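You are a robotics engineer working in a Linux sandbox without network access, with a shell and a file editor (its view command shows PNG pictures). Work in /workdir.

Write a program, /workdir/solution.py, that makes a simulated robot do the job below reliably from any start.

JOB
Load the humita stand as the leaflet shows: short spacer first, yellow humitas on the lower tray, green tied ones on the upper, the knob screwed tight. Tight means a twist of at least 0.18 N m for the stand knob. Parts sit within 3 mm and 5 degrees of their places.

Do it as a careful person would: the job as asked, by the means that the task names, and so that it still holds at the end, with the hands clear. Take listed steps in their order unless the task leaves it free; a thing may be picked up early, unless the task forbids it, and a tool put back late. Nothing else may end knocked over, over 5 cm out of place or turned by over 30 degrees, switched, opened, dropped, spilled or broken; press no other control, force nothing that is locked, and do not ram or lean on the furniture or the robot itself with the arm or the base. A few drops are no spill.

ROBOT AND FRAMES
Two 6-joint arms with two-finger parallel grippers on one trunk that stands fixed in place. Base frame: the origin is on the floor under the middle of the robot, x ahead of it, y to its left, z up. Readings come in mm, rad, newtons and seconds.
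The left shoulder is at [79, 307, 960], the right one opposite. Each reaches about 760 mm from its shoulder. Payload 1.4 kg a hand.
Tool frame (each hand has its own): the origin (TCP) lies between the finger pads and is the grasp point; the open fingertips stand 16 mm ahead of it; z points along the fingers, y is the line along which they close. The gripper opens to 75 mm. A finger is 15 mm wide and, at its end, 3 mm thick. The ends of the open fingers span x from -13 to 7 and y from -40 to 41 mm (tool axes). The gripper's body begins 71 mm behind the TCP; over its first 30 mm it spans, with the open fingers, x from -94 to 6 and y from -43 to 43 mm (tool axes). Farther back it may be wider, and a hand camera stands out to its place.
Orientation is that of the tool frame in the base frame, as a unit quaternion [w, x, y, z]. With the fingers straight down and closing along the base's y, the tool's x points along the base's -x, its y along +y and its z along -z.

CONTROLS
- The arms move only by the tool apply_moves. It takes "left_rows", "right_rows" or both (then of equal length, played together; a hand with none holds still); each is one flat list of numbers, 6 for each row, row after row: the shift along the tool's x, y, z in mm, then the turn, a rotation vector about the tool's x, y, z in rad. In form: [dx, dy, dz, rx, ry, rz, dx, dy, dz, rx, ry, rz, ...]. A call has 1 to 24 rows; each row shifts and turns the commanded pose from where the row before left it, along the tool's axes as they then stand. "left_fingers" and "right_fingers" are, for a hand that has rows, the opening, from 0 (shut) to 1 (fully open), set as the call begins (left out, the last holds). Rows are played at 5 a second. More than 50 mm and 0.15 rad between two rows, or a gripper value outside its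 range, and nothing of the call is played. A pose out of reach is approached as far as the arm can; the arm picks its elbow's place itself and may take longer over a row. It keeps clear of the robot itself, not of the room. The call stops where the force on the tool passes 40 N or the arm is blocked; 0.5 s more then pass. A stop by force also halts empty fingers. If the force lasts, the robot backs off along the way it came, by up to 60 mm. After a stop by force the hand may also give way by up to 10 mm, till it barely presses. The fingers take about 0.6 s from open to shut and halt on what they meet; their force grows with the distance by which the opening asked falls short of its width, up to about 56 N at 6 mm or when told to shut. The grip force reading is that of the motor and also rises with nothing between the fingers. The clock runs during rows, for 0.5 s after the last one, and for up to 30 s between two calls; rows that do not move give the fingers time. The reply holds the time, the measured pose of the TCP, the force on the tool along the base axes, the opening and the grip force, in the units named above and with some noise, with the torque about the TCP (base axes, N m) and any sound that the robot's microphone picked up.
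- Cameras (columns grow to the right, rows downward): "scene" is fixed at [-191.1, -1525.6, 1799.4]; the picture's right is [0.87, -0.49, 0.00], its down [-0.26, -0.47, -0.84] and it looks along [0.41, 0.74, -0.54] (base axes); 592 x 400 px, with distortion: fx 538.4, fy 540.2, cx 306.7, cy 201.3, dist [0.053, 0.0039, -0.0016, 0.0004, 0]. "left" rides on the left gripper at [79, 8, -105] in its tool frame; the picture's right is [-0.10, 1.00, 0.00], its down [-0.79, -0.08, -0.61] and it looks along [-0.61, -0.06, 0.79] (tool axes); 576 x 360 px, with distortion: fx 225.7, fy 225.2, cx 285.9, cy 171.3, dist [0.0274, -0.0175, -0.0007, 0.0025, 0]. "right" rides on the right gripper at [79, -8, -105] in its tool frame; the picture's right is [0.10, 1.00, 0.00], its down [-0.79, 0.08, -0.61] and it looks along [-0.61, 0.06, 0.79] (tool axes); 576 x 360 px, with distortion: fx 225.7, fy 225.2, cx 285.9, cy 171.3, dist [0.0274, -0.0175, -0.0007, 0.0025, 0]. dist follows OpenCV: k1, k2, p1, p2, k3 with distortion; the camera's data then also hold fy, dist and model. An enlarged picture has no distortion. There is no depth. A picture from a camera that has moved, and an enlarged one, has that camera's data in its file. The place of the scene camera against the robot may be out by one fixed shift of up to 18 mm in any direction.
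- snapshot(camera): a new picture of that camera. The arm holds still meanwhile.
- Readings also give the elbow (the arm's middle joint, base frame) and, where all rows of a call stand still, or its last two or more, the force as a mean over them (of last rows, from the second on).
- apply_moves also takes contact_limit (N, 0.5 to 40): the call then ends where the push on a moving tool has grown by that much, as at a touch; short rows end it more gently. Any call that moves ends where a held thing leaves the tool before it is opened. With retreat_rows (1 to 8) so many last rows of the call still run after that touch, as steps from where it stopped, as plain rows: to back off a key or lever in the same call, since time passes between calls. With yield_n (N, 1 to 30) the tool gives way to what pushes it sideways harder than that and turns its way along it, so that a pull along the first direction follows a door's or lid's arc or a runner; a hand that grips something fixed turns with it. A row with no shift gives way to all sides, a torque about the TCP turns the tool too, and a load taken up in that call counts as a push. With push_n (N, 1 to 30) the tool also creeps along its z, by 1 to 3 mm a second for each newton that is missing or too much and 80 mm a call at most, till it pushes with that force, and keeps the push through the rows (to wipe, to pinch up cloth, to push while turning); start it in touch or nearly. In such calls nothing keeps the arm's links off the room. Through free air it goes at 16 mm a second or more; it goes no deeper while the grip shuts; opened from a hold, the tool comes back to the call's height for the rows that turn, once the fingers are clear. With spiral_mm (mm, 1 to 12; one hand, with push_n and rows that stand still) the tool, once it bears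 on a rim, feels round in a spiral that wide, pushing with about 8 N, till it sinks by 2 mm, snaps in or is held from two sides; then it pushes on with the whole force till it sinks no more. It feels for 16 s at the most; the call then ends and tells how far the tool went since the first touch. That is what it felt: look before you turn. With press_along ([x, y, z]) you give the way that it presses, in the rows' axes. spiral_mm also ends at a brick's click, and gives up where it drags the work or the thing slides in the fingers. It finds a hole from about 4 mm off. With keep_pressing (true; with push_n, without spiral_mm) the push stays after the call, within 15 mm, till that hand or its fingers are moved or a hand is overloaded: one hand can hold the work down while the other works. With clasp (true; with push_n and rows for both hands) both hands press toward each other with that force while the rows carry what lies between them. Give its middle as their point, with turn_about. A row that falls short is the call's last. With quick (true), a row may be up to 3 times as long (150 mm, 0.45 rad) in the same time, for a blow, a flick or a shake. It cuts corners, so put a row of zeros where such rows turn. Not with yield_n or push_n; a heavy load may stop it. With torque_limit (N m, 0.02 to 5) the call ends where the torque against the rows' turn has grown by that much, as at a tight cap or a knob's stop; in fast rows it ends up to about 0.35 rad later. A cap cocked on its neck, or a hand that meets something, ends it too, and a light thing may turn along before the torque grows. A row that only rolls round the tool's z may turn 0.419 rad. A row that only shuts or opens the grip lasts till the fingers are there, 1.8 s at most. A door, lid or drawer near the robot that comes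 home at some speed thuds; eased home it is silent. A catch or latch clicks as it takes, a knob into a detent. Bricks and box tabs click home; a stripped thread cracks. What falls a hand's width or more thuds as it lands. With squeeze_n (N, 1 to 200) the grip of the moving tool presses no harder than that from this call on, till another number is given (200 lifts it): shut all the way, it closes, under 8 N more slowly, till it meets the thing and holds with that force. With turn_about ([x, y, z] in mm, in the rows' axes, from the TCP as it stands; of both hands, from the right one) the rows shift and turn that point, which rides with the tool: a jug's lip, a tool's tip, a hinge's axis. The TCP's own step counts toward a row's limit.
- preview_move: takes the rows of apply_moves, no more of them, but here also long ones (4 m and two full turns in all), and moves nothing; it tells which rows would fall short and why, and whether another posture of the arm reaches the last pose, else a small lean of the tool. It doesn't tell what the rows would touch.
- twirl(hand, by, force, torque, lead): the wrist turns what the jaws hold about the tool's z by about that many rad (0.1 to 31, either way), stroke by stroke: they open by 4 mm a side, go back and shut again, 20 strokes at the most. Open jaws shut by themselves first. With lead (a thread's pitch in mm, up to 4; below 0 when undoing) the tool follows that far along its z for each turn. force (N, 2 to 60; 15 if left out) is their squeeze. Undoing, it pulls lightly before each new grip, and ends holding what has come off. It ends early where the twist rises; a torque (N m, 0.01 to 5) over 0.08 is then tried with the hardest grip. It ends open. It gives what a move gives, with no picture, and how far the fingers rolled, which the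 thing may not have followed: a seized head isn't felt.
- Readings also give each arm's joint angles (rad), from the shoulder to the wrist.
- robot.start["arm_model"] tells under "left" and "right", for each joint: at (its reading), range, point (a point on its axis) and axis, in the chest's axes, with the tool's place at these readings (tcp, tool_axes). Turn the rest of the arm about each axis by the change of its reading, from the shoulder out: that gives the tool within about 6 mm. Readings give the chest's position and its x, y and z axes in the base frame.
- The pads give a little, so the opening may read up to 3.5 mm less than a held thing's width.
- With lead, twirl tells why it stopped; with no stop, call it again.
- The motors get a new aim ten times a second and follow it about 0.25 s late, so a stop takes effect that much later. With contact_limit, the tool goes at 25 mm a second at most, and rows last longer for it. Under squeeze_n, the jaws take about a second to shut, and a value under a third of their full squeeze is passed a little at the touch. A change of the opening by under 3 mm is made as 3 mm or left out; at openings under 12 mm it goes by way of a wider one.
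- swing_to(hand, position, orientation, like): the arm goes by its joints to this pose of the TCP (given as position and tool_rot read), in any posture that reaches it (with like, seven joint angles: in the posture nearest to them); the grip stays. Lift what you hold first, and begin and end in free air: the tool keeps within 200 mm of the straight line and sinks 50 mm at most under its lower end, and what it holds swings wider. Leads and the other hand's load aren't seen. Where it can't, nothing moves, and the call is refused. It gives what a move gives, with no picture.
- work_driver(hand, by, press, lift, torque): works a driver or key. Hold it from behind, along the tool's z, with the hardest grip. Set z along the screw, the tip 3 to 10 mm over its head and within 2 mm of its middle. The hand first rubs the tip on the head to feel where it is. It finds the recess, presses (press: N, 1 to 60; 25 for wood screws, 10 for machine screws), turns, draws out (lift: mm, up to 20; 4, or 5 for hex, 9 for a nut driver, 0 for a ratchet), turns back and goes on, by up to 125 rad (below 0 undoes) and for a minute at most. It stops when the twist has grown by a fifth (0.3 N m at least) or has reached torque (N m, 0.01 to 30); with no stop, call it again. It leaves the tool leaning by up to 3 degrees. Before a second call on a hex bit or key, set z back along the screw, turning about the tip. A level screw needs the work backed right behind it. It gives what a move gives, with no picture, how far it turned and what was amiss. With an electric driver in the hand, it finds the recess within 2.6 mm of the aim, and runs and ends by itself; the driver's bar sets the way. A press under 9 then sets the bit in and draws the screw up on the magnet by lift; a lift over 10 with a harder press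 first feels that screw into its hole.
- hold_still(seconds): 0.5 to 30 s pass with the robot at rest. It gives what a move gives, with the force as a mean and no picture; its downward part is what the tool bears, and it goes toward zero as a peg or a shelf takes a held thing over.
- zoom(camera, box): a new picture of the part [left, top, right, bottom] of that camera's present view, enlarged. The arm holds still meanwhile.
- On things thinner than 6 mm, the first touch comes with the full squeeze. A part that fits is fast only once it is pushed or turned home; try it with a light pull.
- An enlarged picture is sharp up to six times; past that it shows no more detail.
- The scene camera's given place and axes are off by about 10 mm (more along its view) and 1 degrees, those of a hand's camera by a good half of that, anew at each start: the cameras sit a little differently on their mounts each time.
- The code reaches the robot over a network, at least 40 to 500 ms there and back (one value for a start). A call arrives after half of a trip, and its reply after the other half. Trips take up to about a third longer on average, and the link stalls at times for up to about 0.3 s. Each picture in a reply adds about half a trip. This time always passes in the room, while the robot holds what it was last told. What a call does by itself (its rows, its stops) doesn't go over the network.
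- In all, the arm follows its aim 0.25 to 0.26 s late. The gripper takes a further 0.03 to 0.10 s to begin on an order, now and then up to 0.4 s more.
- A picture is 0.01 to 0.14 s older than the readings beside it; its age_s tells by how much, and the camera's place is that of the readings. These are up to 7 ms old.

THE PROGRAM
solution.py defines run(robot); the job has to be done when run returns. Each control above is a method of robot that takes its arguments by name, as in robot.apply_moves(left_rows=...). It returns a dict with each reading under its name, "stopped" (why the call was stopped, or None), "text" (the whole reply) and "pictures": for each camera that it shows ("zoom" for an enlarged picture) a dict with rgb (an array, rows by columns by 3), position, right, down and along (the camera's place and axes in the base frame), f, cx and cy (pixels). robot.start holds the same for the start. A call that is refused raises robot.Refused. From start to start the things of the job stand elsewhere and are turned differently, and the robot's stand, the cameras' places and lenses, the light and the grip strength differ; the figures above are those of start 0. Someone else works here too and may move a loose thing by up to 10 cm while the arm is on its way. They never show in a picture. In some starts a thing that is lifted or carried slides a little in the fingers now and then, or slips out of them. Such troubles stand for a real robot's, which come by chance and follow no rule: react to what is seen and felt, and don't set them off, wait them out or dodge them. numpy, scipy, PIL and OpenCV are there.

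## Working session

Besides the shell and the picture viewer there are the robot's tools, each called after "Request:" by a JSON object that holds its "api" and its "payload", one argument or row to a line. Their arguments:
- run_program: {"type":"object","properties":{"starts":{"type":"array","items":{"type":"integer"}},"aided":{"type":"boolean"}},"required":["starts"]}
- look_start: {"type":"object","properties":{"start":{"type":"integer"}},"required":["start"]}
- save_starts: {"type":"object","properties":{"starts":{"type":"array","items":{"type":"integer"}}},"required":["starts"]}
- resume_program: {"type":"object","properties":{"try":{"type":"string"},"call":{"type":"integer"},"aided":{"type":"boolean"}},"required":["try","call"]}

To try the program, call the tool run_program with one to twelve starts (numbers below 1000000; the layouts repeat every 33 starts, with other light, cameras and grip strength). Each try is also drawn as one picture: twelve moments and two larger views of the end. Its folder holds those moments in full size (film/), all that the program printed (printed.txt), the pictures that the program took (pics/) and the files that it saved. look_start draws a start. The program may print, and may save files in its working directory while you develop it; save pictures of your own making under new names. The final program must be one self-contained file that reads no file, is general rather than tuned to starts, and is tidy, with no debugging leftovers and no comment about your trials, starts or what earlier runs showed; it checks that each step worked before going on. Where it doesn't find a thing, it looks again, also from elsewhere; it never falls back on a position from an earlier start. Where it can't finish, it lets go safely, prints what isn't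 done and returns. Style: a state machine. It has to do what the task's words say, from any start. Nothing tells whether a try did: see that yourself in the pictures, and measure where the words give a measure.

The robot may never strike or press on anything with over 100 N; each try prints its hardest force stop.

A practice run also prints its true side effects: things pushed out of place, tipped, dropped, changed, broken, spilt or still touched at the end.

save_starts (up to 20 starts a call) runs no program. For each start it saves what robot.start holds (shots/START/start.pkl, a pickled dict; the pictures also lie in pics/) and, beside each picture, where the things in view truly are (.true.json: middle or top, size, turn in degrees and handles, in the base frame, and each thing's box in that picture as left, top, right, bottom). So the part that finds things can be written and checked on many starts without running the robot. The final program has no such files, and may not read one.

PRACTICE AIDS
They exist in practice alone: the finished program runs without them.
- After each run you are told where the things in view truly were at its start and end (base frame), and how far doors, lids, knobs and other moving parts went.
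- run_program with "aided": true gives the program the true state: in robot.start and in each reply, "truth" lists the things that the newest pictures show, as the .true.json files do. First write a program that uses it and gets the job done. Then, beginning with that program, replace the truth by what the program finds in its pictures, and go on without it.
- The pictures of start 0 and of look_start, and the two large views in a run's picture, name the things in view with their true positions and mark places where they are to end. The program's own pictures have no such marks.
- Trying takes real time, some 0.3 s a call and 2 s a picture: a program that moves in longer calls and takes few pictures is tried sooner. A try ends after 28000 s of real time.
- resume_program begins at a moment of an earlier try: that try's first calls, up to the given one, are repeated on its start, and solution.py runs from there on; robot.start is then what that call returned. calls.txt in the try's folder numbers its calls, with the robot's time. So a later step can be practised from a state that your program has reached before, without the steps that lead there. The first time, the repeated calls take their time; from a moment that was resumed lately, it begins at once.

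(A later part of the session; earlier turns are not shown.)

```bash
cd /workdir; cat src/p6*
```

```text
# ---------------------------------------------------------------- planning

# Width between the fingers, height of their lowest corner, squeeze, weight, preferred tilt.
Grip = collections.namedtuple('Grip', 'width corner squeeze weight tilt')
GRIPS = {'foot': Grip(10, 96, 60, 9.5, 40), 'tray': Grip(27, 9, 60, 3.1, 42),
         'short spacer': Grip(24, 5, 30, 0.4, 42), 'long spacer': Grip(24, 13, 30, 0.6, 25),
         'knob': Grip(35, 15, 30, 0.3, 25),
         'yellow humita': Grip(44, 7.5, 4.5, 0.8, 10), 'green humita': Grip(44, 7.5, 4.5, 0.8, 10)}
# The leaflet's order, with the height at which each part sits on the stand.
STEPS = [('short spacer', 14.0), ('tray', 36.0), ('yellow humita', 36.0 + TRAY_FLOOR), ('long spacer', 66.0),
         ('tray', 102.0), ('green humita', 102.0 + TRAY_FLOOR), ('knob', 132.0)]
OVER_FENCES = 13.0      # height of the fingers' lowest corner for a thing on a tray
THREAD_PITCH, THREAD_LENGTH = 1.25, 7.5
KNOB_FLANK = 21.0       # a height at which the side of the knob's head is upright
KNOB_FACE = deg(36)     # from one flat of the knob's head to the next
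NEVER = 1000.0
TRAYS_APART = 252.0     # from here on, one tray can pass another
Transfer = collections.namedtuple('Transfer', 'cost arm thing grasp target')
Sweep = collections.namedtuple('Sweep', 'cost arm thing target path')


def turns(kind):
    """The turns about the vertical that leave such a thing looking the same."""
    count = 2 if kind in HUMITAS else 4 if kind in ('foot', 'tray') else 24
    return spin(2, np.arange(count) * 2 * np.pi / count)


def lean(grasp):
    """How far the fingers lean from the vertical of the thing that they hold."""
    return np.arctan2(-grasp[..., 2, 0], -grasp[..., 2, 2])


def lane(a, b, radius):
    """The prism that a disc sweeps on its way between two places."""
    return (*(a + b) / 2, heading(b - a), norm(b - a) / 2, 0, radius, 0)


def over_rod(seat):
    """The pose at which a part that is to sit here waits above the rod's tip."""
    return shift(z=TABLE + ROD_TOP + 7 - seat[..., 2, 3]) @ seat


def release_pose(kind, seat, grasp):
    """How far a part can be lowered on the rod before the rod's tip nears the hand's body."""
    tilt = lean(grasp)
    free = (64 - 5 * np.abs(np.sin(tilt))) / np.maximum(np.cos(tilt), 0.1)
    pinch = grasp[..., 2, :3] @ PINCH + grasp[..., 2, 3]
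    return shift(z=np.maximum(0, TABLE + ROD_TOP - free - pinch - seat[..., 2, 3])) @ seat


def reach_cost(arm, T):
    """How awkward tool poses are for an arm."""
    q = arm.cal.joints(T)
    room = np.delete(np.minimum(q - Q_MIN, Q_MAX - q), 2, -1).min(-1)
    elbow, body = q[..., 2], body_gap(arm.side, q)
    return (np.maximum(0, 1.0 - elbow) ** 2 * 4 + np.maximum(0, Q_MIN[2] + 0.05 - elbow) * 25
            + np.maximum(0, 0.2 - room) ** 2 * 15 + 0.15 * q[..., 4] ** 2 + 0.05 * q[..., 5] ** 2
            + np.maximum(0, 25 - body) ** 2 / 200
            + NEVER * ((room < 0.02) | (elbow < 0.38) | (elbow > Q_MAX[2] - 0.1) | (body < 8)))


def crowding_cost(world, arm, T, opening):
    """How near the arm comes to other things, at these tool poses and on its way down to them."""
    spheres = arm_spheres(arm.side, T, opening)
    flat = [TABLE_PRISM] + [t.prisms()[0] for t in world.of('board', 'tray', 'foot')]
    flat = [p for p in flat if p[6] < max(T[..., 2, 3].min(), TABLE + 12)]
    tall = [p for p in world.prisms() if p not in flat + BODY_PRISMS]
    ends = (hand_spheres(arm.side, opening)[:, 2] > -15).nonzero()[0]
    tips, rest = sphere_gap(spheres[..., ends, :], flat), sphere_gap(np.delete(spheres, ends, -2), flat)
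    others = np.minimum(sphere_gap(spheres, tall), rest)
    return np.maximum(0, 14 - others) ** 2 / 60 + NEVER * ((others < world.margin) | (tips < 0.5))


def openings(kind):
    """Openings for taking a thing: the usual one and a close one."""
    return GRIPS[kind].width + 20, GRIPS[kind].width + 9


def grasp_of(kind, azimuth, tilt):
    """The tool's pose in a thing's frame, with the fingers' lowest corner at the height that suits the thing."""
    height = GRIPS[kind].corner + 7 * np.cos(tilt) + np.where(tilt > 0, 8, -12) * np.sin(tilt)
    return shift(z=height) @ pointing(azimuth, tilt) @ shift(*-PINCH)


def grasps(world, arm, thing):
    """The grasps by which an arm can take a thing from where it is, with their costs."""
    if thing.grasp is not None:
        held = [thing.grasp] if arm.held is thing else []
        return np.reshape(held, (-1, 4, 4)), np.zeros(len(held))
    grip, frame = GRIPS[thing.kind], thing.frame
    count = 2 if thing.kind in HUMITAS else 24
    azimuth, tilt, extra, along = grid(np.arange(count) * 2 * np.pi / count,
                                       deg(np.arange(-20, 71 if thing.kind == 'foot' else 61, 5)),
                                       [0, 3.5] if thing.on_table else [max(0, OVER_FENCES - grip.corner)],
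                                       [0, -9, 9, -18, 18] if thing.propped else [0])
    options = shift(x=along, z=extra) @ grasp_of(thing.kind, azimuth, tilt)
    cost = (reach_cost(arm, frame @ options) + ((tilt - deg(grip.tilt)) / deg(35)) ** 2 * 0.5 + 0.15 * extra
            + (along / 15) ** 2)
    for T in arm.failures:
        apart = inv(T) @ frame @ options
        cost += 1.5 * ((norm(apart[:, :3, 3], axis=1) < 20) & (norm(turn_of(apart), axis=1) < deg(13)))
    if thing.kind == 'foot':
        cost += 0.8 * np.abs(wrap(azimuth, np.pi / 2))
    options, cost = options[cost < NEVER], cost[cost < NEVER]
    if len(cost):
        others = world.changed([thing])
        wide, close = (crowding_cost(others, arm, frame @ options, opening) for opening in openings(thing.kind))
        cost += np.minimum(wide, close + 0.7)
    return options[cost < NEVER], cost[cost < NEVER]


def best_placing(world, arm, thing, options, cost, targets, on_rod=False):
    """The cheapest of these grasps together with one of the target poses, or None."""
    targets = (np.reshape(targets, (-1, 1, 4, 4)) @ turns(thing.kind)).reshape(-1, 4, 4)
    which, where = grid(np.arange(len(options)), np.arange(len(targets)))
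    toward = (targets[where, :3, :3] @ options[which, :3, 1:2])[..., 0]
    ahead = np.cross(targets[where, :3, 3] - shoulder(arm.side), toward)[:, 2] > -150
    which, where = which[ahead], where[ahead]
    if not len(which):
        return None
    low = high = targets[where]
    if on_rod:
        low, high = release_pose(thing.kind, low, options[which]), over_rod(low)
    else:
        high = shift(z=15) @ low
    cost = cost[which] + np.maximum(reach_cost(arm, low @ options[which]), reach_cost(arm, high @ options[which]))
    order = np.argsort(cost)[:150]
    order = order[cost[order] < NEVER]
    if not len(order):
        return None
    stack = [t for t in world.of('foot', 'tray', *SPACERS) if on_rod and norm(t.xy - targets[0, :2, 3]) < 10]
    cost = cost[order] + crowding_cost(world.changed([thing] + stack), arm,
                                       shift(z=4) @ low[order] @ options[which[order]], openings(thing.kind)[1])
    best = order[cost.argmin()]
    return Transfer(cost.min(), arm, thing, options[which[best]], targets[where[best]]) if cost.min() < NEVER else None


def widest_turn(world, arm, centre, grasp):
    """The longest clockwise turn that an arm can give the knob with this grasp, as its first and last yaw."""
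    yaws = deg(np.arange(360, -360, -4.0))
    poses = centre @ spin(2, yaws) @ grasp
    q = arm.cal.joints(poses)
    room = np.delete(np.minimum(q - Q_MIN, Q_MAX - q), 2, -1).min(-1)
    good = ((room > 0.1) & (q[:, 2] > 0.7) & (body_gap(arm.side, q) > 20)
            & (world.clearance(arm, poses, 56, without=world.of('knob', 'foot')) > 8))
    run = max((list(run) for ok, run in itertools.groupby(range(len(yaws)), good.__getitem__) if ok),
              key=len, default=[len(yaws) // 2])
    return yaws[run[0]], yaws[run[-1]]


def knob_strokes(world, arms, centre):
    """The arm and grasp that turn the knob best, the yaw at which a stroke begins, and how far it goes."""
    options = []
    for arm, tilt in itertools.product(arms, np.arange(5, 51, 5)):
        grasp = grasp_of('knob', 0.0, deg(tilt))
        first, last = widest_turn(world, arm, centre, grasp)
        stroke = min(4, (first - last + 0.01) // KNOB_FACE) * KNOB_FACE
        merit = stroke + 0.1 * min(first - last - stroke, 0.7) - 0.006 * abs(tilt - GRIPS['knob'].tilt)
        options.append((merit, arm, grasp, (first + last + stroke) / 2, stroke))
    best = max(options, key=lambda option: option[0])
    if not best[-1]:
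        raise Trouble('no arm can turn the knob')
    return best[1:]


def grasp_cost(world, arms, thing):
    return min(grasps(world, arm, thing)[1].min(initial=NEVER) for arm in arms)


def best_grasp(world, arms, thing):
    """The arm and grasp that take a thing most easily, or None."""
    holds = [(cost, arm, grasp) for arm in arms for grasp, cost in zip(*grasps(world, arm, thing))]
    return min(holds, key=lambda hold: hold[0])[1:] if holds else None


def cheapest(transfers):
    return min(filter(None, transfers), key=lambda t: t.cost, default=None)


def direct(world, arms, thing, targets, on_rod=False):
    """The best way to bring a thing to one of the targets in one go, or None."""
    return cheapest(best_placing(world, arm, thing, *grasps(world, arm, thing), targets, on_rod) for arm in arms)


def free_places(world, thing, keep_out):
    """Poses at which a thing could be put down, with the room round each."""
    yaws = deg(np.arange(0, 180, 15)) if thing.kind in HUMITAS else [0.0]
    x, y, yaw = grid(np.arange(200, world.back, 15.0), np.arange(-660, 661, 15.0), yaws)
    near = np.hypot(x - 60, np.abs(y) - 300)
    keep = (near > 230) & (near < 640) & (world.inside_table(np.c_[x, y]) > 30)
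    places = upright(x[keep], y[keep], TABLE, yaw[keep])
    rim = apply(places, thing.rim()[::2])
    solid = [p for t in world.things if t is not thing and t.kind != 'board' for p in t.prisms()[:1]]
    room = np.minimum(side_gaps(rim, solid + keep_out).min(1), world.inside_table(rim).min(1) + 5)
    room = np.minimum(room, side_gaps(places[:, :2, 3], solid + keep_out))
    boards = side_gaps(rim, [b.prisms()[0] for b in world.of('board')] + BODY_PRISMS)
    on_board = boards.max(1) < (2 if thing.kind in HUMITAS else -5)
    places[on_board, 2, 3] += 6
    if thing.kind in SPACERS:       # they mirror the wood, and hardly show on it
        room[on_board] = np.minimum(room[on_board], 15)
    good = (room > 14) & (on_board | (boards.min(1) > 7))
    return places[good], room[good]


def set_aside(world, arms, thing, keep_out, onward):
    """The best way to put a thing down elsewhere; onward(thing) is the cost of going on from there."""
    places, room = free_places(world, thing, keep_out)
    holds = {arm: grasps(world, arm, thing) for arm in arms}
    found = []
    for first, second in itertools.product([arm for arm in arms if len(holds[arm][1])], arms):
        guess = np.maximum(0, 35 - room) / 15 + norm(places[:, :2, 3] - thing.xy, axis=1) / 500
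        for arm in (first, second):
            way = places[:, :2, 3] - shoulder(arm.side)[:2]
            askew = wrap(yaw_of(places) - heading(way), np.pi) * (thing.kind in HUMITAS)
            guess += np.maximum(0, norm(way, axis=1) + 70 * askew ** 2 - 480) ** 2 / 6000 + 0.2 * askew ** 2
        for _ in range(6):
            if not len(guess) or guess.min() > 12:
                break
            k = guess.argmin()
            transfer = best_placing(world, first, thing, *holds[first], places[k])
            if transfer:
                cost = transfer.cost + max(0, 35 - room[k]) / 15 + norm(places[k, :2, 3] - thing.xy) / 500
                found.append(transfer._replace(cost=cost + onward(Thing(thing.kind, transfer.target))))
            guess[norm(places[:, :2, 3] - places[k, :2, 3], axis=1) < 40] = NEVER
    best = cheapest(found)
    return best if best and best.cost < NEVER else None


def overturning(world, arms, humita, keep_out):
    """The best way to take a humita aslant and stand it on its end, leaning so that it falls on its other side."""
    places, room = free_places(world, humita, keep_out)
    cramped = np.maximum(0, 45 - room) + np.maximum(0, [remoteness(T[:2, 3]) - 520 for T in places]) / 3
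    places = places[np.argsort(cramped)[:1500:3], None] @ turns(humita.kind)
    found = []
    for arm in arms:
        options, cost = grasps(world, arm, humita)
        for pitch in (115, 110, 105):
            steep = lean(options) > deg(pitch - 56)
            on_end = shift(x=-35, z=53) @ spin(1, deg(pitch)) @ shift(z=-humita.height / 2)
            found.append(best_placing(world, arm, humita, options[steep], cost[steep] + (115 - pitch) / 4,
                                      places @ on_end))
    return cheapest(found)


def remoteness(xy):
    return min(norm(xy - shoulder(side)[:2]) for side in SIGN)


def sweep(world, arm, thing, sense, tilt, roll):
    """How the lower finger of the open, rolled hand can push a far round thing sideways and ever more inward.

    A nearly level hand reaches farthest, but it has to push higher up, where the thing tips more easily.
    The knob is pushed by the flank of its head, since a finger that gets under the head tips it."""
    xy, path, turn, centre, flat = thing.xy, [], 0.0, shoulder(arm.side), tilt > deg(80)
    radius, height = SHAPES[thing.kind][0][2], KNOB_FLANK if thing.kind == 'knob' else 16 if flat else 10
    hand = (shift(y=-radius * sense, z=height) @ pointing(0, tilt) @ spin(2, sense * roll)
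            @ shift(-7, 38.5 * sense, -16))
    solid = [t.prisms()[0] for t in world.things if t is not thing]
    run_up = shift(*centre) @ spin(2, -0.02 * sense) @ shift(*-centre)
    while remoteness(xy) > 670 and len(path) < 25 and (not path or side_gaps(xy, solid) > 36):
        turns = np.clip(turn + deg(np.arange(5 if path else 25, -3, -0.5)), 0, deg(35))
        frames = upright(*xy, TABLE, heading(xy - centre[:2]) + sense * turns)
        poses = frames @ shift(x=np.minimum(1.5 + 23 * turns, 9)) @ hand
        good = (arm.cal.joints(poses)[:, 2] > 0.42) & (world.clearance(arm, poses, 75, [thing]) > 6)
        if not path:
            good &= world.clearance(arm, run_up @ poses, 75, [thing]) > 6
        if not good.any():
            break
        k = good.argmax()
        path += [poses[k]] if path else [run_up @ poses[k], poses[k]]
        turn, xy = turns[k], xy + 6 * sense * frames[k, :2, 1]
    return Sweep(DETOUR + flat + (remoteness(xy) - 664) / 20, arm, thing, upright(*xy, TABLE), np.array(path))


def best_sweep(world, arms, thing, least):
    """The sweep that brings a thing nearest, or None if none gains the least distance that is asked."""
    sweeps = (sweep(world, arm, thing, *way) for arm in arms
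              for way in itertools.product((1, -1), deg([64, 70, 76, 82]), deg([55, 70, 80])))
    return cheapest(s for s in sweeps if remoteness(s.target[:2, 3]) < remoteness(thing.xy) - least)


DETOUR = 3.0        # what one more transfer is worth
LEEWAY = 8.0        # by how much a thing may be nearer to the stand than was measured


class Plan:
    """Chooses each next transfer for a stand that is to be loaded at a given spot."""

    def __init__(self, world, arms, spot):
        self.world, self.arms, self.spot = world, arms, spot

    def step(self):
        """The index of the leaflet's step that is due; one past the last when all parts are on."""
        needed = collections.Counter()
        for k, (kind, _) in enumerate(STEPS):
            needed[kind] += 4 if kind in HUMITAS else 1
            if sum(t.fitted for t in self.world.of(kind)) < needed[kind]:
                return k
        return len(STEPS)

    def due(self):
        """The kind of part that is to go on next, or None."""
        return STEPS[self.step()][0] if self.step() < len(STEPS) else None

    def targets(self, kind):
        """The free places on the stand for the next thing of this kind."""
        trays = sorted((t for t in self.world.of('tray') if t.fitted), key=lambda t: t.pose[2, 3])
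        height = [z for k, z in STEPS if k == kind][len(trays) if kind == 'tray' else 0]
        if kind not in HUMITAS:
            return np.array([self.spot @ shift(z=height)])
        tier = HUMITAS.index(kind)
        tray = level(trays[tier].pose) if tier < len(trays) else self.spot @ shift(z=height - TRAY_FLOOR)
        return np.array([T for T in tray @ POCKETS
                         if all(norm(t.xy - T[:2, 3]) > 30 for t in self.world.of(kind) if t.fitted)])

    def world_for(self, kind):
        """The world with as much of the stand as will be there when such a thing is due."""
        stand = [Thing('foot', self.spot)]
        if kind not in ('short spacer', 'tray'):
            stand.append(Thing('tray', self.spot @ shift(z=116 if kind in ('green humita', 'knob') else 52)))
        return self.world.changed(self.world.on_stand(), stand)

    def keep_out(self, kind):
        """Where such a thing may not lie: at the stand's spot, and on the foot's way there."""
        return [(*self.spot[:2, 3], 0, 0, 0, 85 if kind == 'short spacer' else 125, 0)] + [
            lane(foot.xy, self.spot[:2, 3], 80) for foot in self.world.loose('foot')]

    def onward(self, thing, source):
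        """The cost of taking a thing from its place to the stand, when its turn has come."""
        holds = [(arm, *grasps(self.world_for(thing.kind).changed([source]), arm, thing)) for arm in self.arms]
        costs = []
        for target in self.targets(thing.kind):
            transfer = cheapest(best_placing(World(back=self.world.back), arm, thing, options, cost, target,
                                             thing.kind not in HUMITAS) for arm, options, cost in holds)
            costs.append(transfer.cost if transfer else NEVER)
        if any(len(cost) for _, _, cost in holds) and min(costs) >= NEVER:
            return 3 * DETOUR
        return min(costs)

    def aside(self, thing, keep_out=(), helps=lambda moved: True):
        return set_aside(self.world, self.arms, thing, self.keep_out(thing.kind) + list(keep_out),
                         lambda moved: self.onward(moved, thing) if helps(moved) else NEVER)

    def hampered(self, thing, leeway):
        """Whether a thing would be much harder to take with the loaded stand at its spot, or by a leeway nearer."""
        others, way = self.world.loose(*SMALL), np.r_[thing.xy - self.spot[:2, 3], 0]
        nearer = Plan(self.world, self.arms, shift(*way * leeway / norm(way)) @ self.spot)
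        then, now = (grasp_cost(world.changed(others), self.arms, thing)
                     for world in (nearer.world_for(thing.kind), self.world))
        return then > now + 2 * DETOUR

    def in_the_way(self, leeway=0.0):
        """Things on the table that lie where the stand will be, or that could not be taken once it is there."""
        return sorted((t for t in self.world.loose(*SMALL) if t.on_table and (
            side_gaps(apply(t.pose, t.rim()), self.keep_out(t.kind)).min() < 5 or self.hampered(t, leeway))),
            key=lambda t: t.xy[0])

    def clearing(self, things, helps=lambda moved: True):
        """A way to set one of these things aside, or None."""
        return next(filter(None, (self.aside(t, helps=helps) for t in things)), None)

    def within_reach(self, thing, without=(), plus=()):
        return grasp_cost(self.world.changed(without, plus), self.arms, thing) < NEVER

    def too_far(self):
        """The spacers and the knob, as far as no hand gets to them with some reach to spare."""
        return [t for t in self.world.loose(*SPACERS, 'knob')
                if remoteness(t.xy) > 680 and grasp_cost(World(back=self.world.back), self.arms, t) > DETOUR]

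    def unblock(self, things):
        """Set aside a neighbour that keeps the hand from one of these things."""
        for thing in things:
            neighbours = [t for t in self.world.loose(*SMALL) if t is not thing and norm(t.xy - thing.xy) < 260]
            if self.within_reach(thing) or not self.within_reach(thing, neighbours):
                continue
            for group in itertools.chain(*(itertools.combinations(neighbours, count) for count in (1, 2))):
                if self.within_reach(thing, group):
                    transfer = cheapest(self.aside(t, [(*thing.xy, 0, 0, 0, 200, 0)],
                                                   lambda moved: self.within_reach(thing, group, [moved]))
                                        for t in group)
                    if transfer:
                        return transfer
        raise Cramped('no way to move the ' + things[0].kind)

    def bring(self, things, targets):
        """The next transfer that brings one of these things to a target, and whether it gets there."""
        kind = things[0].kind
        on_rod = kind not in HUMITAS
        best = cheapest(direct(self.world, self.arms, t, targets, on_rod) for t in things)
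        if best and best.cost < 2 * DETOUR:
            return best, True

        def onward(thing, source):
            transfer = direct(self.world.changed([source]), self.arms, thing, targets, on_rod)
            return transfer.cost if transfer else NEVER

        relay = cheapest(set_aside(self.world, self.arms, t, self.keep_out(kind), lambda moved: onward(moved, t))
                         for t in things)
        if best and (not relay or best.cost < relay.cost + DETOUR):
            return best, True
        return relay or self.unblock(things), False

    def placing_foot(self):
        """The next transfer toward having the foot at its spot, and whether it is that last one."""
        things = self.in_the_way()
        if things:
            return self.clearing(things) or self.unblock(things), False
        foot, = self.world.of('foot')
        transfer = direct(self.world, self.arms, foot, self.spot)
        return (transfer, True) if transfer else (self.unblock([foot]), False)

    def loading(self):
        """The next transfer toward the leaflet's step that is due, and whether it ends on the stand."""
        kind = self.due()
        targets, things = self.targets(kind), self.world.loose(kind)
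        for thing in self.world.loose(*SMALL):
            if not thing.on_table and thing.kind == kind:
                return self.bring([thing], targets[norm(targets[:, :2, 3] - thing.xy, axis=1).argmin()])
            if not thing.on_table:
                return self.aside(thing) or self.unblock([thing]), False
        if not things:
            raise Trouble('cannot find the ' + kind)
        away = [min(norm(T[:3, 3] - shoulder(arm.side)) for arm in self.arms) for T in targets]
        if kind == 'tray':
            beneath = [t for t in things if norm(t.xy - self.spot[:2, 3]) < TRAYS_APART]
            barring = [min(things, key=lambda t: norm(t.xy - far.xy)) for far in self.too_far()]
            things = beneath or barring or things
        return self.bring(things, targets[np.argmax(away)])

    def next(self):
        """What is to be done next, and whether a part gets to its place by that."""
        drawing = cheapest(best_sweep(self.world, self.arms, t, 25 if self.due() == 'short spacer' != t.kind else 6)
                           for t in self.too_far())
        errand = drawing or self.due() == 'tray' and self.clearing(self.in_the_way(LEEWAY),
                                                                    lambda moved: not self.hampered(moved, 2 * LEEWAY))
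        if errand:
            return errand, False
        return self.placing_foot() if self.world.loose('foot') else self.loading()


def rehearse(world, arms, spot, limit):
    """The cost of the whole job with the stand at this spot, as far as it stays under a limit."""
    world = world.changed(world.things, map(copy.copy, world.things))
    plan, total = Plan(world, arms, spot), 0.0
    if not world.loose('foot'):
        world.move_stand(spot)
    try:
        while total < limit and plan.due():
            transfer, arrives = plan.next()
            transfer.thing.pose, transfer.thing.fitted = transfer.target, arrives
            total += transfer.cost + DETOUR
    except Trouble:
        pass
    return NEVER - plan.step() if plan.due() else total


def stand_spots(world, arms):
    """Spots for the stand, the most promising first."""
    x, y = grid(np.arange(250, world.back, 8.0), np.arange(-640, 641, 8.0))
    xy = np.c_[x, y]
    away = np.array([norm(xy - shoulder(arm.side)[:2], axis=1) for arm in arms])
    trays = np.sort(np.array([norm(xy - t.xy, axis=1) for t in world.of('tray')]), 0)
    good = (world.inside_table(xy) > 80) & (trays[0] > 205) & (trays[1] > 255) & (away.min(0) < 600)
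    xy, away = xy[good], away[:, good]
    ways = np.linspace(xy, world.of('foot')[0].xy, 12, endpoint=False)
    good = side_gaps(ways, [t.prisms()[0] for t in world.of('board', 'tray')]).min(0) > 78
    xy, away, ways = xy[good], away[:, good], ways[:, good]
    guess = (np.maximum(0, away.min(0) - 440) ** 2 + np.maximum(0, 400 - away.min(0)) ** 2) / 900
    for thing in world.of(*SMALL, 'tray'):
        far = np.array([norm(thing.xy - shoulder(arm.side)[:2]) for arm in arms])[:, None]
        limits = (580, 540) if thing.kind in HUMITAS else (700, 630)
        relayed = ((far > limits[0]) | (away > limits[1])).all(0)
        apart = side_gaps(ways, thing.prisms()[:1])
        blocking = ((apart[0] < 130) | (apart.min(0) < 85)) & (thing.kind != 'tray')
        guess += (relayed | blocking) * DETOUR * (4 if thing.kind == 'tray' else 1.5)
    for thing in Plan(world, arms, None).too_far():
        lanes = [lane(shoulder(side)[:2], thing.xy, 0) for side in SIGN]
        guess += np.maximum(0, 110 - side_gaps(xy, [min(lanes, key=lambda prism: prism[3])])) / 3
    while len(guess) and guess.min() < NEVER:
        k = guess.argmin()
        bearings = np.array([heading(xy[k] - shoulder(arm.side)[:2]) for arm in arms])
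        share = np.exp(-np.maximum(0, away[:, k] - away[:, k].min()) / 60)
        yield upright(*xy[k], TABLE, np.angle((share * np.exp(4j * bearings)).sum()) / 4 + np.pi / 4)
        guess[norm(xy - xy[k], axis=1) < 45] = NEVER


def choose_spot(world, arms):
    best, least = None, NEVER + 1
    for count, spot in enumerate(itertools.islice(stand_spots(world, arms), 12)):
        if count > 3 and least < NEVER / 2:
            break
        cost = rehearse(world, arms, spot, min(least, 130))
        if cost < least:
            best, least = spot, cost
    if best is None:
        raise Trouble('no room for the stand')
    return best
```

```bash
cd /workdir; cat src/p4*; cat dev/build.sh dev/sub.py dev/lib.py dev/mocks.sh; ls dev
```

```text
# ---------------------------------------------------------------- things, and the room they take

ROD_TOP = 146.0
MARGIN = 3.0        # the least gap that is planned between the hand's rough outline and other things
HUMITAS = ('yellow humita', 'green humita')
SPACERS = ('short spacer', 'long spacer')
SMALL = HUMITAS + SPACERS + ('knob',)
COUNTS = {'board': 2, 'tray': 2, 'foot': 1, 'yellow humita': 4, 'green humita': 4, 'knob': 1, 'long spacer': 1,
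          'short spacer': 1}
# Upright prisms with rounded corners: half length, half width, radius, height.
SHAPES = {'foot': [(0, 0, 70, 10), (0, 0, 7.5, ROD_TOP)], 'tray': [(0, 0, 119, 11), (0, 0, 14, 30)],
          'short spacer': [(0, 0, 12, 22)], 'long spacer': [(0, 0, 12, 36)], 'knob': [(0, 0, 18, 33)],
          'yellow humita': [(35, 12, 10, 25)], 'green humita': [(35, 12, 10, 25)], 'board': [(160, 52.5, 0, 6)]}
POCKETS = spin(2, np.arange(4) * np.pi / 2) @ upright(74.5, 0, TRAY_FLOOR, np.pi / 2)
FENCES = [(0, -26, 30, 1.25), (0, 26, 30, 1.25), (-48.5, 0, 1.25, 15), (48.5, 0, 1.25, 15)]     # middle, half sizes
TABLE_PRISM = (0, 0, 0, 5000, 5000, 0, TABLE)
BODY_PRISMS = [(0, 0, 0, 150, 435, 0, 855), (60, 300, 0, 0, 0, 55, 990), (60, -300, 0, 0, 0, 55, 990)]


class Thing:
    """A loose thing; its pose has the origin in the middle of its underside."""

    def __init__(self, kind, T):
        self.kind, self.pose = kind, T
        self.height = SHAPES[kind][-1][3]
        self.grasp = None       # the tool's pose in the thing's frame, while it is held
        self.fitted = False     # whether it has its place on the stand
        self.overturned = False
        self.propped = False    # whether it has landed on another thing, and lies as that lets it
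        self.tries = 0          # how often it has been laid in a pocket, or turned on the rod

    @property
    def xy(self):
        return self.pose[:2, 3]

    @property
    def frame(self):
        """The pose that its grasps refer to."""
        return self.pose if self.propped else level(self.pose)

    def prisms(self):
        """Rows of x, y, yaw, half length, half width, radius, top."""
        T = self.frame
        return [(T[0, 3], T[1, 3], yaw_of(T), a, b, r, T[2, 3] + h + a * abs(T[2, 0]) + b * abs(T[2, 1]))
                for a, b, r, h in SHAPES[self.kind]]

    @property
    def on_table(self):
        return self.pose[2, 3] < TABLE + (36 if self.propped else 10)

    def rim(self, z=0.0, grow=0.0):
        """Points round its footprint, in its own frame."""
        a, b, r, _ = SHAPES[self.kind][0]
        points = ring(r + grow + 1e-3, z, 12 if r < 30 else 36) @ spin(2, 0.01)[:3, :3]
        points[:, :2] += np.sign(points[:, :2]) * (a, b)
        return np.vstack([points, (points + np.roll(points, 1, 0)) / 2]) if a else points

    def hull(self, margin=0.0, T=None):
        """Points round its body, in the base frame."""
        points = np.vstack([self.rim(0, margin), self.rim(min(self.height, 36), margin)])
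        return apply(self.pose if T is None else T, points)

    def underside(self):
        """Spheres (x, y, z, radius) that stand for it while it is carried."""
        rim = self.rim()
        scales = np.arange(1, 0, -20 / norm(rim[0]))
        points = np.vstack([rim * s for s in scales])
        return np.c_[points, np.zeros(len(points))]


def side_gap(x, y, prism):
    """Level distance of points from a prism; negative inside."""
    px, py, yaw, length, width, radius = map(float, prism[:6])
    dx, dy = x - px, y - py
    if not length:
        return np.sqrt(dx * dx + dy * dy) - radius
    c, s = float(np.cos(yaw)), float(np.sin(yaw))
    u, v = np.abs(dx * c + dy * s) - length, np.abs(dy * c - dx * s) - width
    return np.sqrt(np.maximum(u, 0) ** 2 + np.maximum(v, 0) ** 2) + np.minimum(np.maximum(u, v), 0) - radius


def side_gaps(points, prisms):
    """Level distance of each point from the nearest prism."""
    x, y = (np.array(points[..., k], 'f4') for k in range(2))
    return functools.reduce(np.minimum, (side_gap(x, y, prism) for prism in prisms), np.full(x.shape, np.inf, 'f4'))


def gaps(points, prisms, far=100.0):
    """Distance of each point from the nearest prism, as far as it is less than far."""
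    x, y, z = (np.array(points[..., k], 'f4') for k in range(3))
    least, low, high = np.full(x.shape, far, 'f4'), (x.min(), y.min()), (x.max(), y.max())
    lowest = z.min()
    for prism in prisms:
        if (lowest < prism[6] + far and norm(np.clip(prism[:2], low, high) - prism[:2])
                < np.hypot(prism[3], prism[4]) + prism[5] + far):
            side, above = side_gap(x, y, prism), z - float(prism[6])
            least = np.minimum(least, np.sqrt(np.maximum(side, 0) ** 2 + np.maximum(above, 0) ** 2)
                               + np.minimum(np.maximum(side, above), 0))
    return least


def sphere_gap(spheres, prisms):
    """Least gap between a set of spheres and the prisms."""
    return (gaps(spheres, prisms) - spheres[..., 3]).min(-1)


def hidden(eye, points, prisms):
    """Whether the line of sight from an eye to each point passes through one of the prisms."""
    way = eye[..., None, :] - points
    return gaps(points[:, None] + np.geomspace(0.003, 0.9, 60)[:, None] * way[..., None, :], prisms, 2).min(-1) < 1


def carry(T, spheres):
    centres = apply(T, spheres[:, :3])
    return np.concatenate([centres, np.broadcast_to(spheres[:, 3:], centres.shape[:-1] + (1,))], -1)


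# A finger's cross-sections: z, its edge at -x, its thickness.
FINGER = np.array([(16, -13, 3), (8, -17, 5), (0, -23, 7), (-10, -31, 10), (-20, -40, 13), (-35, -55, 17),
                   (-50, -70, 21), (-62, -94, 23)], float)


def finger_points(opening, side):
    return np.array([(x, side * (opening / 2 + y), z) for z, back, thick in FINGER
                     for x, y in ((7, 0), (7, thick), ((7 + back) / 2, thick), (back, thick / 2), (back, 0))])


@functools.lru_cache(64)
def hand_spheres(side, opening):
    fingers = np.vstack([finger_points(opening, 1), finger_points(opening, -1)])
    body = [(x, y, -78, 15) for x in (-82, -57, -32, -7) for y in (-30, -10, 10, 30)]
    motor = [(-44, 0, z, 30) for z in (-110, -140)]
    camera = [(x, 4 * SIGN[side], -122, 9) for x in (5, 25, 45, 62)] + [(90, 8 * SIGN[side], -121, 19)]
    return np.vstack([np.c_[fingers, np.zeros(len(fingers))], body, motor, camera])


def arm_spheres(side, T, opening):
    """Spheres that cover hand, wrist and forearm at these tool poses."""
    frames = chain(side, inverse(side, T))
    return np.concatenate([carry(T, hand_spheres(side, opening)),
                           carry(frames[4], np.array([(-55, 0, 0, 36), (0, 0, 0, 36)], float)),
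                           carry(frames[2], np.array([(0, 0, z, 42) for z in (100, 150, 200, FORE)]))], -2)


def body_gap(side, q):
    """Gap between the hand and the robot's own body, as the robot reckons it from its readings."""
    return sphere_gap(carry(forward(side, q), hand_spheres(side, 75)[-17:]), BODY_PRISMS)


class World:
    """What is known of the table: its things and how far back it is free."""

    def __init__(self, things=(), back=520.0, corners=None, margin=MARGIN):
        self.things, self.back, self.corners = list(things), back, corners
        self.margin = margin

    def changed(self, without=(), plus=()):
        """A world to plan in, with some things taken away and others added."""
        return World([t for t in self.things if t not in without] + list(plus), self.back, self.corners, self.margin)

    def inside_table(self, points):
        """How far points lie inside the table top's edges."""
        along = np.roll(self.corners, -1, 0) - self.corners
        inward = along[:, ::-1] * (1, -1) / norm(along, axis=1, keepdims=True)
        inward *= np.sign(((self.corners.mean(0) - self.corners) * inward).sum(1, keepdims=True))
        return (points[..., :2] @ inward.T - (self.corners * inward).sum(1)).min(-1)

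    def support(self, kind, T):
        """Height at which a thing rests here, and whether it lies aslant on a board's edge."""
        boards, tray = [b.prisms()[0] for b in self.of('board')], self.top_tray()
        if tray and kind in SMALL and norm(T[:2, 3] - tray.xy) < 112 and T[2, 3] > TABLE + 20:
            return apply(tray.pose, apply(inv(tray.pose), T[:3, 3]) * (1, 1, 0) + TRAY_FLOOR * UP)[2], True
        if kind == 'board' or not boards:
            return TABLE, False
        rim = Thing(kind, T).rim(grow=-4)
        share = (side_gaps(apply(T, np.vstack([rim, 0.6 * rim, 0.3 * rim])), boards) < 0).mean()
        if kind not in HUMITAS:
            return TABLE + 6 * (share > 0.5), False
        return TABLE + min(6, 40 * share, 2.5 + 6 * share), 0 < share < 0.7

    def of(self, *kinds):
        return [t for t in self.things if t.kind in kinds]

    def loose(self, *kinds):
        return [t for t in self.of(*kinds) if not t.fitted]

    @property
    def begun(self):
        return any(t.fitted for t in self.things)

    def on_stand(self):
        return [t for t in self.things if t.kind == 'foot' or not t.on_table]

    def top_of_pile(self):
        return max((t for t in self.things if t.propped), key=lambda t: t.pose[2, 3], default=None)

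    def top_tray(self):
        return max((t for t in self.of('tray') if t.fitted), key=lambda t: t.pose[2, 3], default=None)

    def move_stand(self, T):
        """Give the foot a new pose, and all that it carries with it."""
        move = T @ inv(self.of('foot')[0].pose)
        for thing in self.on_stand():
            thing.pose = move @ thing.pose

    def move_top_tray(self, T):
        """Give the top tray a new pose; the stand beneath shifts with it, and what lies on it also turns."""
        tray = self.top_tray()
        self.move_stand(shift(*T[:2, 3] - tray.xy) @ self.of('foot')[0].pose)
        move, floor = T @ inv(tray.pose), tray.pose[2, 3] - 10
        for thing in [tray] + [t for t in self.of(*HUMITAS) if t.pose[2, 3] > floor]:
            thing.pose = move @ thing.pose

    def prisms(self, without=()):
        room = [TABLE_PRISM, *BODY_PRISMS, (self.back + 525, 0, 0, 500, 2000, 0, TABLE + 70),
                (self.back + 560, 0, 0, 500, 2000, 0, 1500)]
        return room + [p for t in self.things if t not in without for p in t.prisms()]

    def clearance(self, arm, T, opening, without=(), held=None):
        """Least gap between the arm, with what it holds, and everything else."""
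        spheres = arm_spheres(arm.side, T, opening)
        if held:
            spheres = np.concatenate([spheres, carry(T @ inv(held.grasp), held.underside())], -2)
        return sphere_gap(spheres, self.prisms(tuple(without) + (held,)))

    def raised(self, arm, T, z, slope=0.45):
        """T at another height, drawn toward the shoulder as far as the arm needs; far loads are lifted aslant."""
        inward = (shoulder(arm.side) - T[:3, 3]) * (1, 1, 0)
        least = max(0, min(slope * (z - T[2, 3]), norm(inward) - 550)) * (arm.weight > HEAVY)
        poses = shift(*((least + np.arange(0, 260, 6.0)) * inward[:, None] / norm(inward))) @ shift(z=z - T[2, 3]) @ T
        elbow = arm.cal.joints(poses)[:, 2]
        return poses[np.argmax(elbow > min(Q_MIN[2] + 0.1, max(arm.cal.joints(T)[2], Q_MIN[2]) - 0.02))]

    def route(self, arm, T, margin=16.0):
        """Joint waypoints to T: up, across and down, as low as is safe."""
        start, width = arm.tool, max(arm.width, arm.opening)
        ends = self.clearance(arm, np.array([start, T]), width, held=arm.held)
        across = np.r_[np.zeros(4), np.ones(24), np.zeros(5)][:, None]
        heights = np.arange(min(start[2, 3], T[2, 3]), 1120, 15)
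        for share, slope, z in itertools.product((1, 0.5, 0.1), (0.45, 0), heights):
            a, b = self.raised(arm, start, max(z, start[2, 3]), slope), self.raised(arm, T, max(z, T[2, 3]), 0)
            q = arm.cal.joints(np.array([start + (a - start) * k / 5 for k in range(1, 6)]
                                        + [b + (T - b) * k / 5 for k in range(6)]))
            path = np.clip(np.vstack([q[:4], np.linspace(q[4], q[5], 24), q[6:]]), Q_MIN - 0.02, Q_MAX + 0.02)
            poses = arm.cal.tool(path)
            way = norm(poses[:, None, :3, 3] - [start[:3, 3], T[:3, 3]], axis=2)
            need = np.minimum(margin, (ends - 1.5 + 0.5 * way * across).min(1))
            need = np.minimum(need, share * need + self.margin - MARGIN)
            if (self.clearance(arm, poses, width, held=arm.held) > need).all():
                return path
        raise Cramped('no free way for the %s arm' % arm.side)

    def barriers(self, T):
        """Prisms of the fences, the hub and the rod, if they may hide a part of a thing at this pose."""
        tray = self.top_tray()
        if not tray or T[2, 3] < tray.pose[2, 3] - 10:
            return []
        fences = [(*apply(P, (x, y, 0))[:2], yaw_of(P), a, b, 0, apply(P, (x, y, 8))[2])
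                  for P in tray.pose @ POCKETS for x, y, a, b in FENCES]
        return fences + [t.prisms()[-1] for t in [tray] + self.of('foot') if norm(t.xy - T[:2, 3]) > 20]

    def viewpoint(self, arm, target, distance, steep, turn=0.0, without=(), spread=15.0):
        """Tool pose from which the camera sees a point above the fingers, and the cost of that compromise.

        Best is the given distance and elevation, from the side of the shoulder turned by turn."""
        bearing = heading(target - shoulder(arm.side))
        far, rise, side, ahead = grid(distance * np.array([0.8, 1, 1.25, 1.6]), deg(np.arange(20, 81, 10)),
                                      deg(np.arange(-75, 76, 15)), deg([11, 18, 25]))
        turned = pointing(bearing + side, np.pi / 2 - rise - ahead)
        eye = target - far[:, None] * np.c_[np.cos(rise) * np.cos(bearing + side),
                                            np.cos(rise) * np.sin(bearing + side), -np.sin(rise)]
        poses = shift(*(eye - apply(turned, [arm.cal.mount[:3, 3]])[:, 0]).T) @ turned
        q = arm.cal.joints(poses)
        cost = (np.abs(np.log(far / distance)) * 2 + np.abs(rise - steep) * 2 + np.abs(side - turn) * 1.5
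                + np.abs(ahead - deg(18)) + norm(q - arm.q, axis=1) * 0.15 + 100 * (joint_room(q) < 0.05)
                + 100 * (body_gap(arm.side, q) < 15))
        best = np.argsort(cost)[:120]
        points = target + ring(spread, 0, 8)
        seen = apply(inv(poses[best] @ arm.cal.mount), points)
        prisms = [p for t in self.things if t not in without for p in t.prisms()] + BODY_PRISMS
        lost = hidden(eye[best], points, prisms) | (seen[..., 1] < -0.7 * seen[..., 2])
        cost = cost[best] + 100 * (self.clearance(arm, poses[best], 75, held=arm.held) < 20) + 4 * lost.mean(1)
        return poses[best[cost.argmin()]], cost.min()
#!/bin/bash
cd /workdir; cat src/p[1-9]* dev/harness.py > solution.py
if [ -f "$1" ]; then cat $1 >> solution.py; else echo "def run(robot): drive(robot${1:+,$1})" >> solution.py; fi
python -m py_compile solution.py && rm -rf __pycache__
def sub(f,a,b,n=1):
    import glob
    f=glob.glob('/workdir/src/'+f+'*')[0]
    s=open(f).read(); assert a in s,(f,a); open(f,'w').write(s.replace(a,b) if n==0 else s.replace(a,b,n))
import glob,pickle,sys,json,time
for _f in sorted(glob.glob('/workdir/src/p*.py')): exec(compile(open(_f).read(),_f,'exec'))
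np.set_printoptions(precision=2,suppress=True,linewidth=170)
def save(im,name='s.png'): cv2.imwrite('/workdir/dev/'+name,np.ascontiguousarray(im[:,:,::-1]))
def gridded(v,plane,xs,ys,cell,step=10,lab=2):
    im=v.flatten(v.rgb,plane,np.arange(*xs,cell),np.arange(*ys,cell)); ov=im.copy()
    for x in range(int(np.ceil(xs[0]/step))*step,xs[1],step):
        u=int(round((x-xs[0])/cell)); cv2.line(ov,(u,0),(u,im.shape[0]),(255,255,0) if x else (255,0,0),1)
        if x%(lab*step)==0: cv2.putText(im,str(x),(u+2,12),0,.4,(255,255,0),1); cv2.putText(ov,str(x),(u+2,12),0,.4,(255,255,0),1)
    for y in range(int(np.ceil(ys[0]/step))*step,ys[1],step):
        u=int(round((y-ys[0])/cell)); cv2.line(ov,(0,u),(im.shape[1],u),(255,255,0) if y else (255,0,0),1)
        if y%(lab*step)==0: cv2.putText(im,str(y),(2,u-2),0,.4,(255,255,0),1); cv2.putText(ov,str(y),(2,u-2),0,.4,(255,255,0),1)
    return cv2.addWeighted(im,.72,ov,.28,0)
class FakeArm:
    def __init__(s,side,x): s.side=side; s.cal=Calibration(side,x); s.failures=[]
def undump(d,arms):
    v=View.__new__(View); v.rgb=d['rgb']; v.f=d['f']; v.centre=d['centre']; v.size=np.array(v.rgb.shape[1::-1]); v.given=d['given']; v.arm=arms[d['side']]; v.q=d['q']; v.play=d['play']; v.width=d['width']; v.layers={}; v.screens=[]; v.update(); return v
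def loadrun(name):
    D=pickle.load(open(f'/workdir/runs/{name}/log.pkl','rb')); D['arms']={s:FakeArm(s,x) for s,x in D['cal'].items()}
    D['views']=[(l[0],undump(l[1],D['arms']))+tuple(l[2:]) for l in D['log']]
    for a in D['arms'].values(): a.table_colour=table_colour([v[1] for v in D['views'] if v[0]=='survey' and v[1].arm is a])
    tt=np.array([T[:2,3] for k,T in D['truth'] if k=='tray']); mm=np.array([m[0][:2,3] for m in D['markers']])
    if len(mm)==2:
        tt=tt[np.argsort(tt[:,1])]; mm=mm[np.argsort(mm[:,1])]; ang=lambda p:np.arctan2(*(p[1]-p[0])[::-1])
        D['fix']=shift(*mm.mean(0))@spin(2,ang(mm)-ang(tt))@shift(*-tt.mean(0))
    return D
def draw(v,T,clouds,im=None,col=(255,0,0),scale=1):
    im=cv2.resize(v.rgb,None,fx=scale,fy=scale,interpolation=cv2.INTER_CUBIC) if im is None else im
    for c in clouds:
        for p in (v.project(outline(v,apply(T,c),90)[0])+.5)*scale-.5: cv2.circle(im,(int(p[0]*8),int(p[1]*8)),5,col,-1,cv2.LINE_AA,3)
    return im
def tile(ims,cols,w,h,labels=None):
    out=[]
    for i,im in enumerate(ims):
        s=min(w/im.shape[1],h/im.shape[0]); im=cv2.resize(im,None,fx=s,fy=s,interpolation=cv2.INTER_CUBIC if s>1 else cv2.INTER_AREA)
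        if im.ndim==2: im=np.dstack([im]*3)
        c=np.zeros((h,w,3),np.uint8); c[:im.shape[0],:im.shape[1]]=im[:h,:w]
        if labels: cv2.putText(c,str(labels[i]),(3,13),0,0.42,(255,255,0),1)
        out.append(c)
    while len(out)%cols: out.append(np.zeros((h,w,3),np.uint8))
    return np.vstack([np.hstack(out[i:i+cols]) for i in range(0,len(out),cols)])
def vlog(run):
    f=open((run if run[0]=='/' else (glob.glob(f'/workdir/runs/{run}') or sorted(glob.glob(f'/workdir/runs/{run}*')))[0])+'/views.pkl','rb'); out=[]
    while True:
        try: out+=pickle.load(f)
        except (EOFError,pickle.UnpicklingError): return out
def views(run,keep=lambda d:True):
    out=[]
    for d in filter(keep,vlog(run)):
        a=FakeArm(d['side'],d['cal']); a.table_colour=d['colour']
        d['rgb']=cv2.imdecode(np.frombuffer(d['jpg'],'u1'),1)
        v=undump(d,{d['side']:a}); v.n=d['n']; v.who=d['who']; v.held=d['held']; v.truth=d['truth']
        v.world=World()
        for k,T,f in d['things']:
            t=Thing(k,T); t.fitted=f; v.world.things.append(t)
        out.append(v)
    return out
FULL={k:[c for c,_,_ in p] for k,p in OUTLINES.items()}
for k,h in (('short spacer',22),('long spacer',36)): FULL[k]=FULL[k]+[np.vstack([ring(12,0),ring(12,h)])]
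FULL['foot']=FULL['foot']+[np.vstack([ring(4,130),ring(4,144),ring(3,146)])]
FULL['tray']=FULL['tray']+[np.vstack([ring(13.5,3),ring(13.5,30)])]
def overlay(v,scale=1):
    im=cv2.resize(v.rgb,None,fx=scale,fy=scale,interpolation=cv2.INTER_CUBIC)
    held=v.held and v.tool@inv(v.held[1])
    for t in v.world.things:
        if t.kind!='board' and v.depth(apply(t.pose,t.rim())).min()>20 and not (v.held and t.kind==v.held[0] and norm(t.xy-held[:2,3])<15): draw(v,t.pose,FULL[t.kind],im,(255,0,0),scale)
    if v.held and v.held[0]!='foot': draw(v,held,FULL[v.held[0]],im,(0,255,255),scale)
    for s in(1,-1):
        for p in (v.project(apply(v.tool,finger_points(v.width,s)[:5]))+.5)*scale-.5: cv2.circle(im,(int(p[0]),int(p[1])),2,(255,255,0),-1)
    return im
def scatter(x,y,c,big,xr,yr,name,w=600,h=170):
    im=np.full((h,w,3),255,'u1'); P=lambda a,b:(int((a-xr[0])/(xr[1]-xr[0])*w),int((yr[1]-b)/(yr[1]-yr[0])*h))
    cv2.line(im,P(xr[0],0),P(xr[1],0),(0,0,0)); cv2.rectangle(im,(0,0),(w-1,h-1),(0,0,0))
    for a,b,k,g in zip(x,y,c,big):
        col=cv2.applyColorMap(np.uint8([[np.clip(k,0,1)*255]]),cv2.COLORMAP_JET)[0,0][::-1].tolist()
        cv2.drawMarker(im,P(a,b),(0,0,0),cv2.MARKER_TILTED_CROSS,10,2) if g else cv2.circle(im,P(a,b),2,col,-1)
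    cv2.putText(im,'%s %s'%(name,yr),(3,13),0,.45,(0,0,0)); return im
#!/bin/bash
# dev/mocks.sh "layouts" slip moves
cd /workdir; echo $1 | tr ' ' '\n' | OMP_NUM_THREADS=1 xargs -P2 -I{} python dev/mock.py {} $2 $3 2>&1 | tail -5
for l in $1; do echo "$l: $(grep -c '^==' /tmp/mock/$l/log.txt) tr $(grep -c '\*\* ' /tmp/mock/$l/log.txt) ev $(grep -E '#### (end|stack|cpu)' /tmp/mock/$l/log.txt | cut -c6- | sed -e "s/'//g" -e 's/short spacer, tray, long spacer, tray, knob/ALL/' | paste -sd' ')"; grep -E 'Trouble|EXC|Not done' /tmp/mock/$l/log.txt | cut -c1-70 | sort | uniq -c | sed 's/  */ /g;s/Trouble: //' | paste -sd';' | cut -c1-400; done
a10.py
a11.py
a12.py
a13.py
a14.py
a15.py
a16.py
a17.py
a18.py
a19.py
a2.py
a20.py
a21.py
a22.py
a23.py
a24.py
a25.py
a26.py
a27.py
a28.py
a29.py
a3.py
a30.py
a31.py
a4.py
a40.py
a41.py
a5.py
a50.py
a6.py
a60.py
a61.py
a62.py
a63.py
a64.py
a65.py
a66.py
a7.py
a70.py
a71.py
a72.py
a73.py
a74.py
a75.py
a76.py
a77.py
a78.py
a79.py
a8.py
a80.py
a81.py
a82.py
a83.py
a9.py
a90.py
a91.py
a92.py
a93.py
a94.py
a95.py
a96.py
a97.py
b1.py
b2.py
base.py
build.sh
cal.pkl
ck.py
cl.sh
e1.py
e2.py
e3.py
e4.py
e5.py
e6.py
e60.py
e6base.py
e7.py
e8.py
e9.py
edit61.py
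edit62.py
edit63.py
edit90.py
final.py
final_039.py
forced.py
geo.py
harness.py
judge.py
lay.py
lib.py
m0.png
m1.png
mem.py
mock.py
mocks.sh
mont.py
pl.sh
pl1.txt
pl2.txt
plan.py
pp.py
pr.py
s.png
sheet.py
src_028
src_029
src_033
src_035
src_037
src_039
sub.py
top.py
tp.py
tr.py
tt.py
v.py
x.py
```

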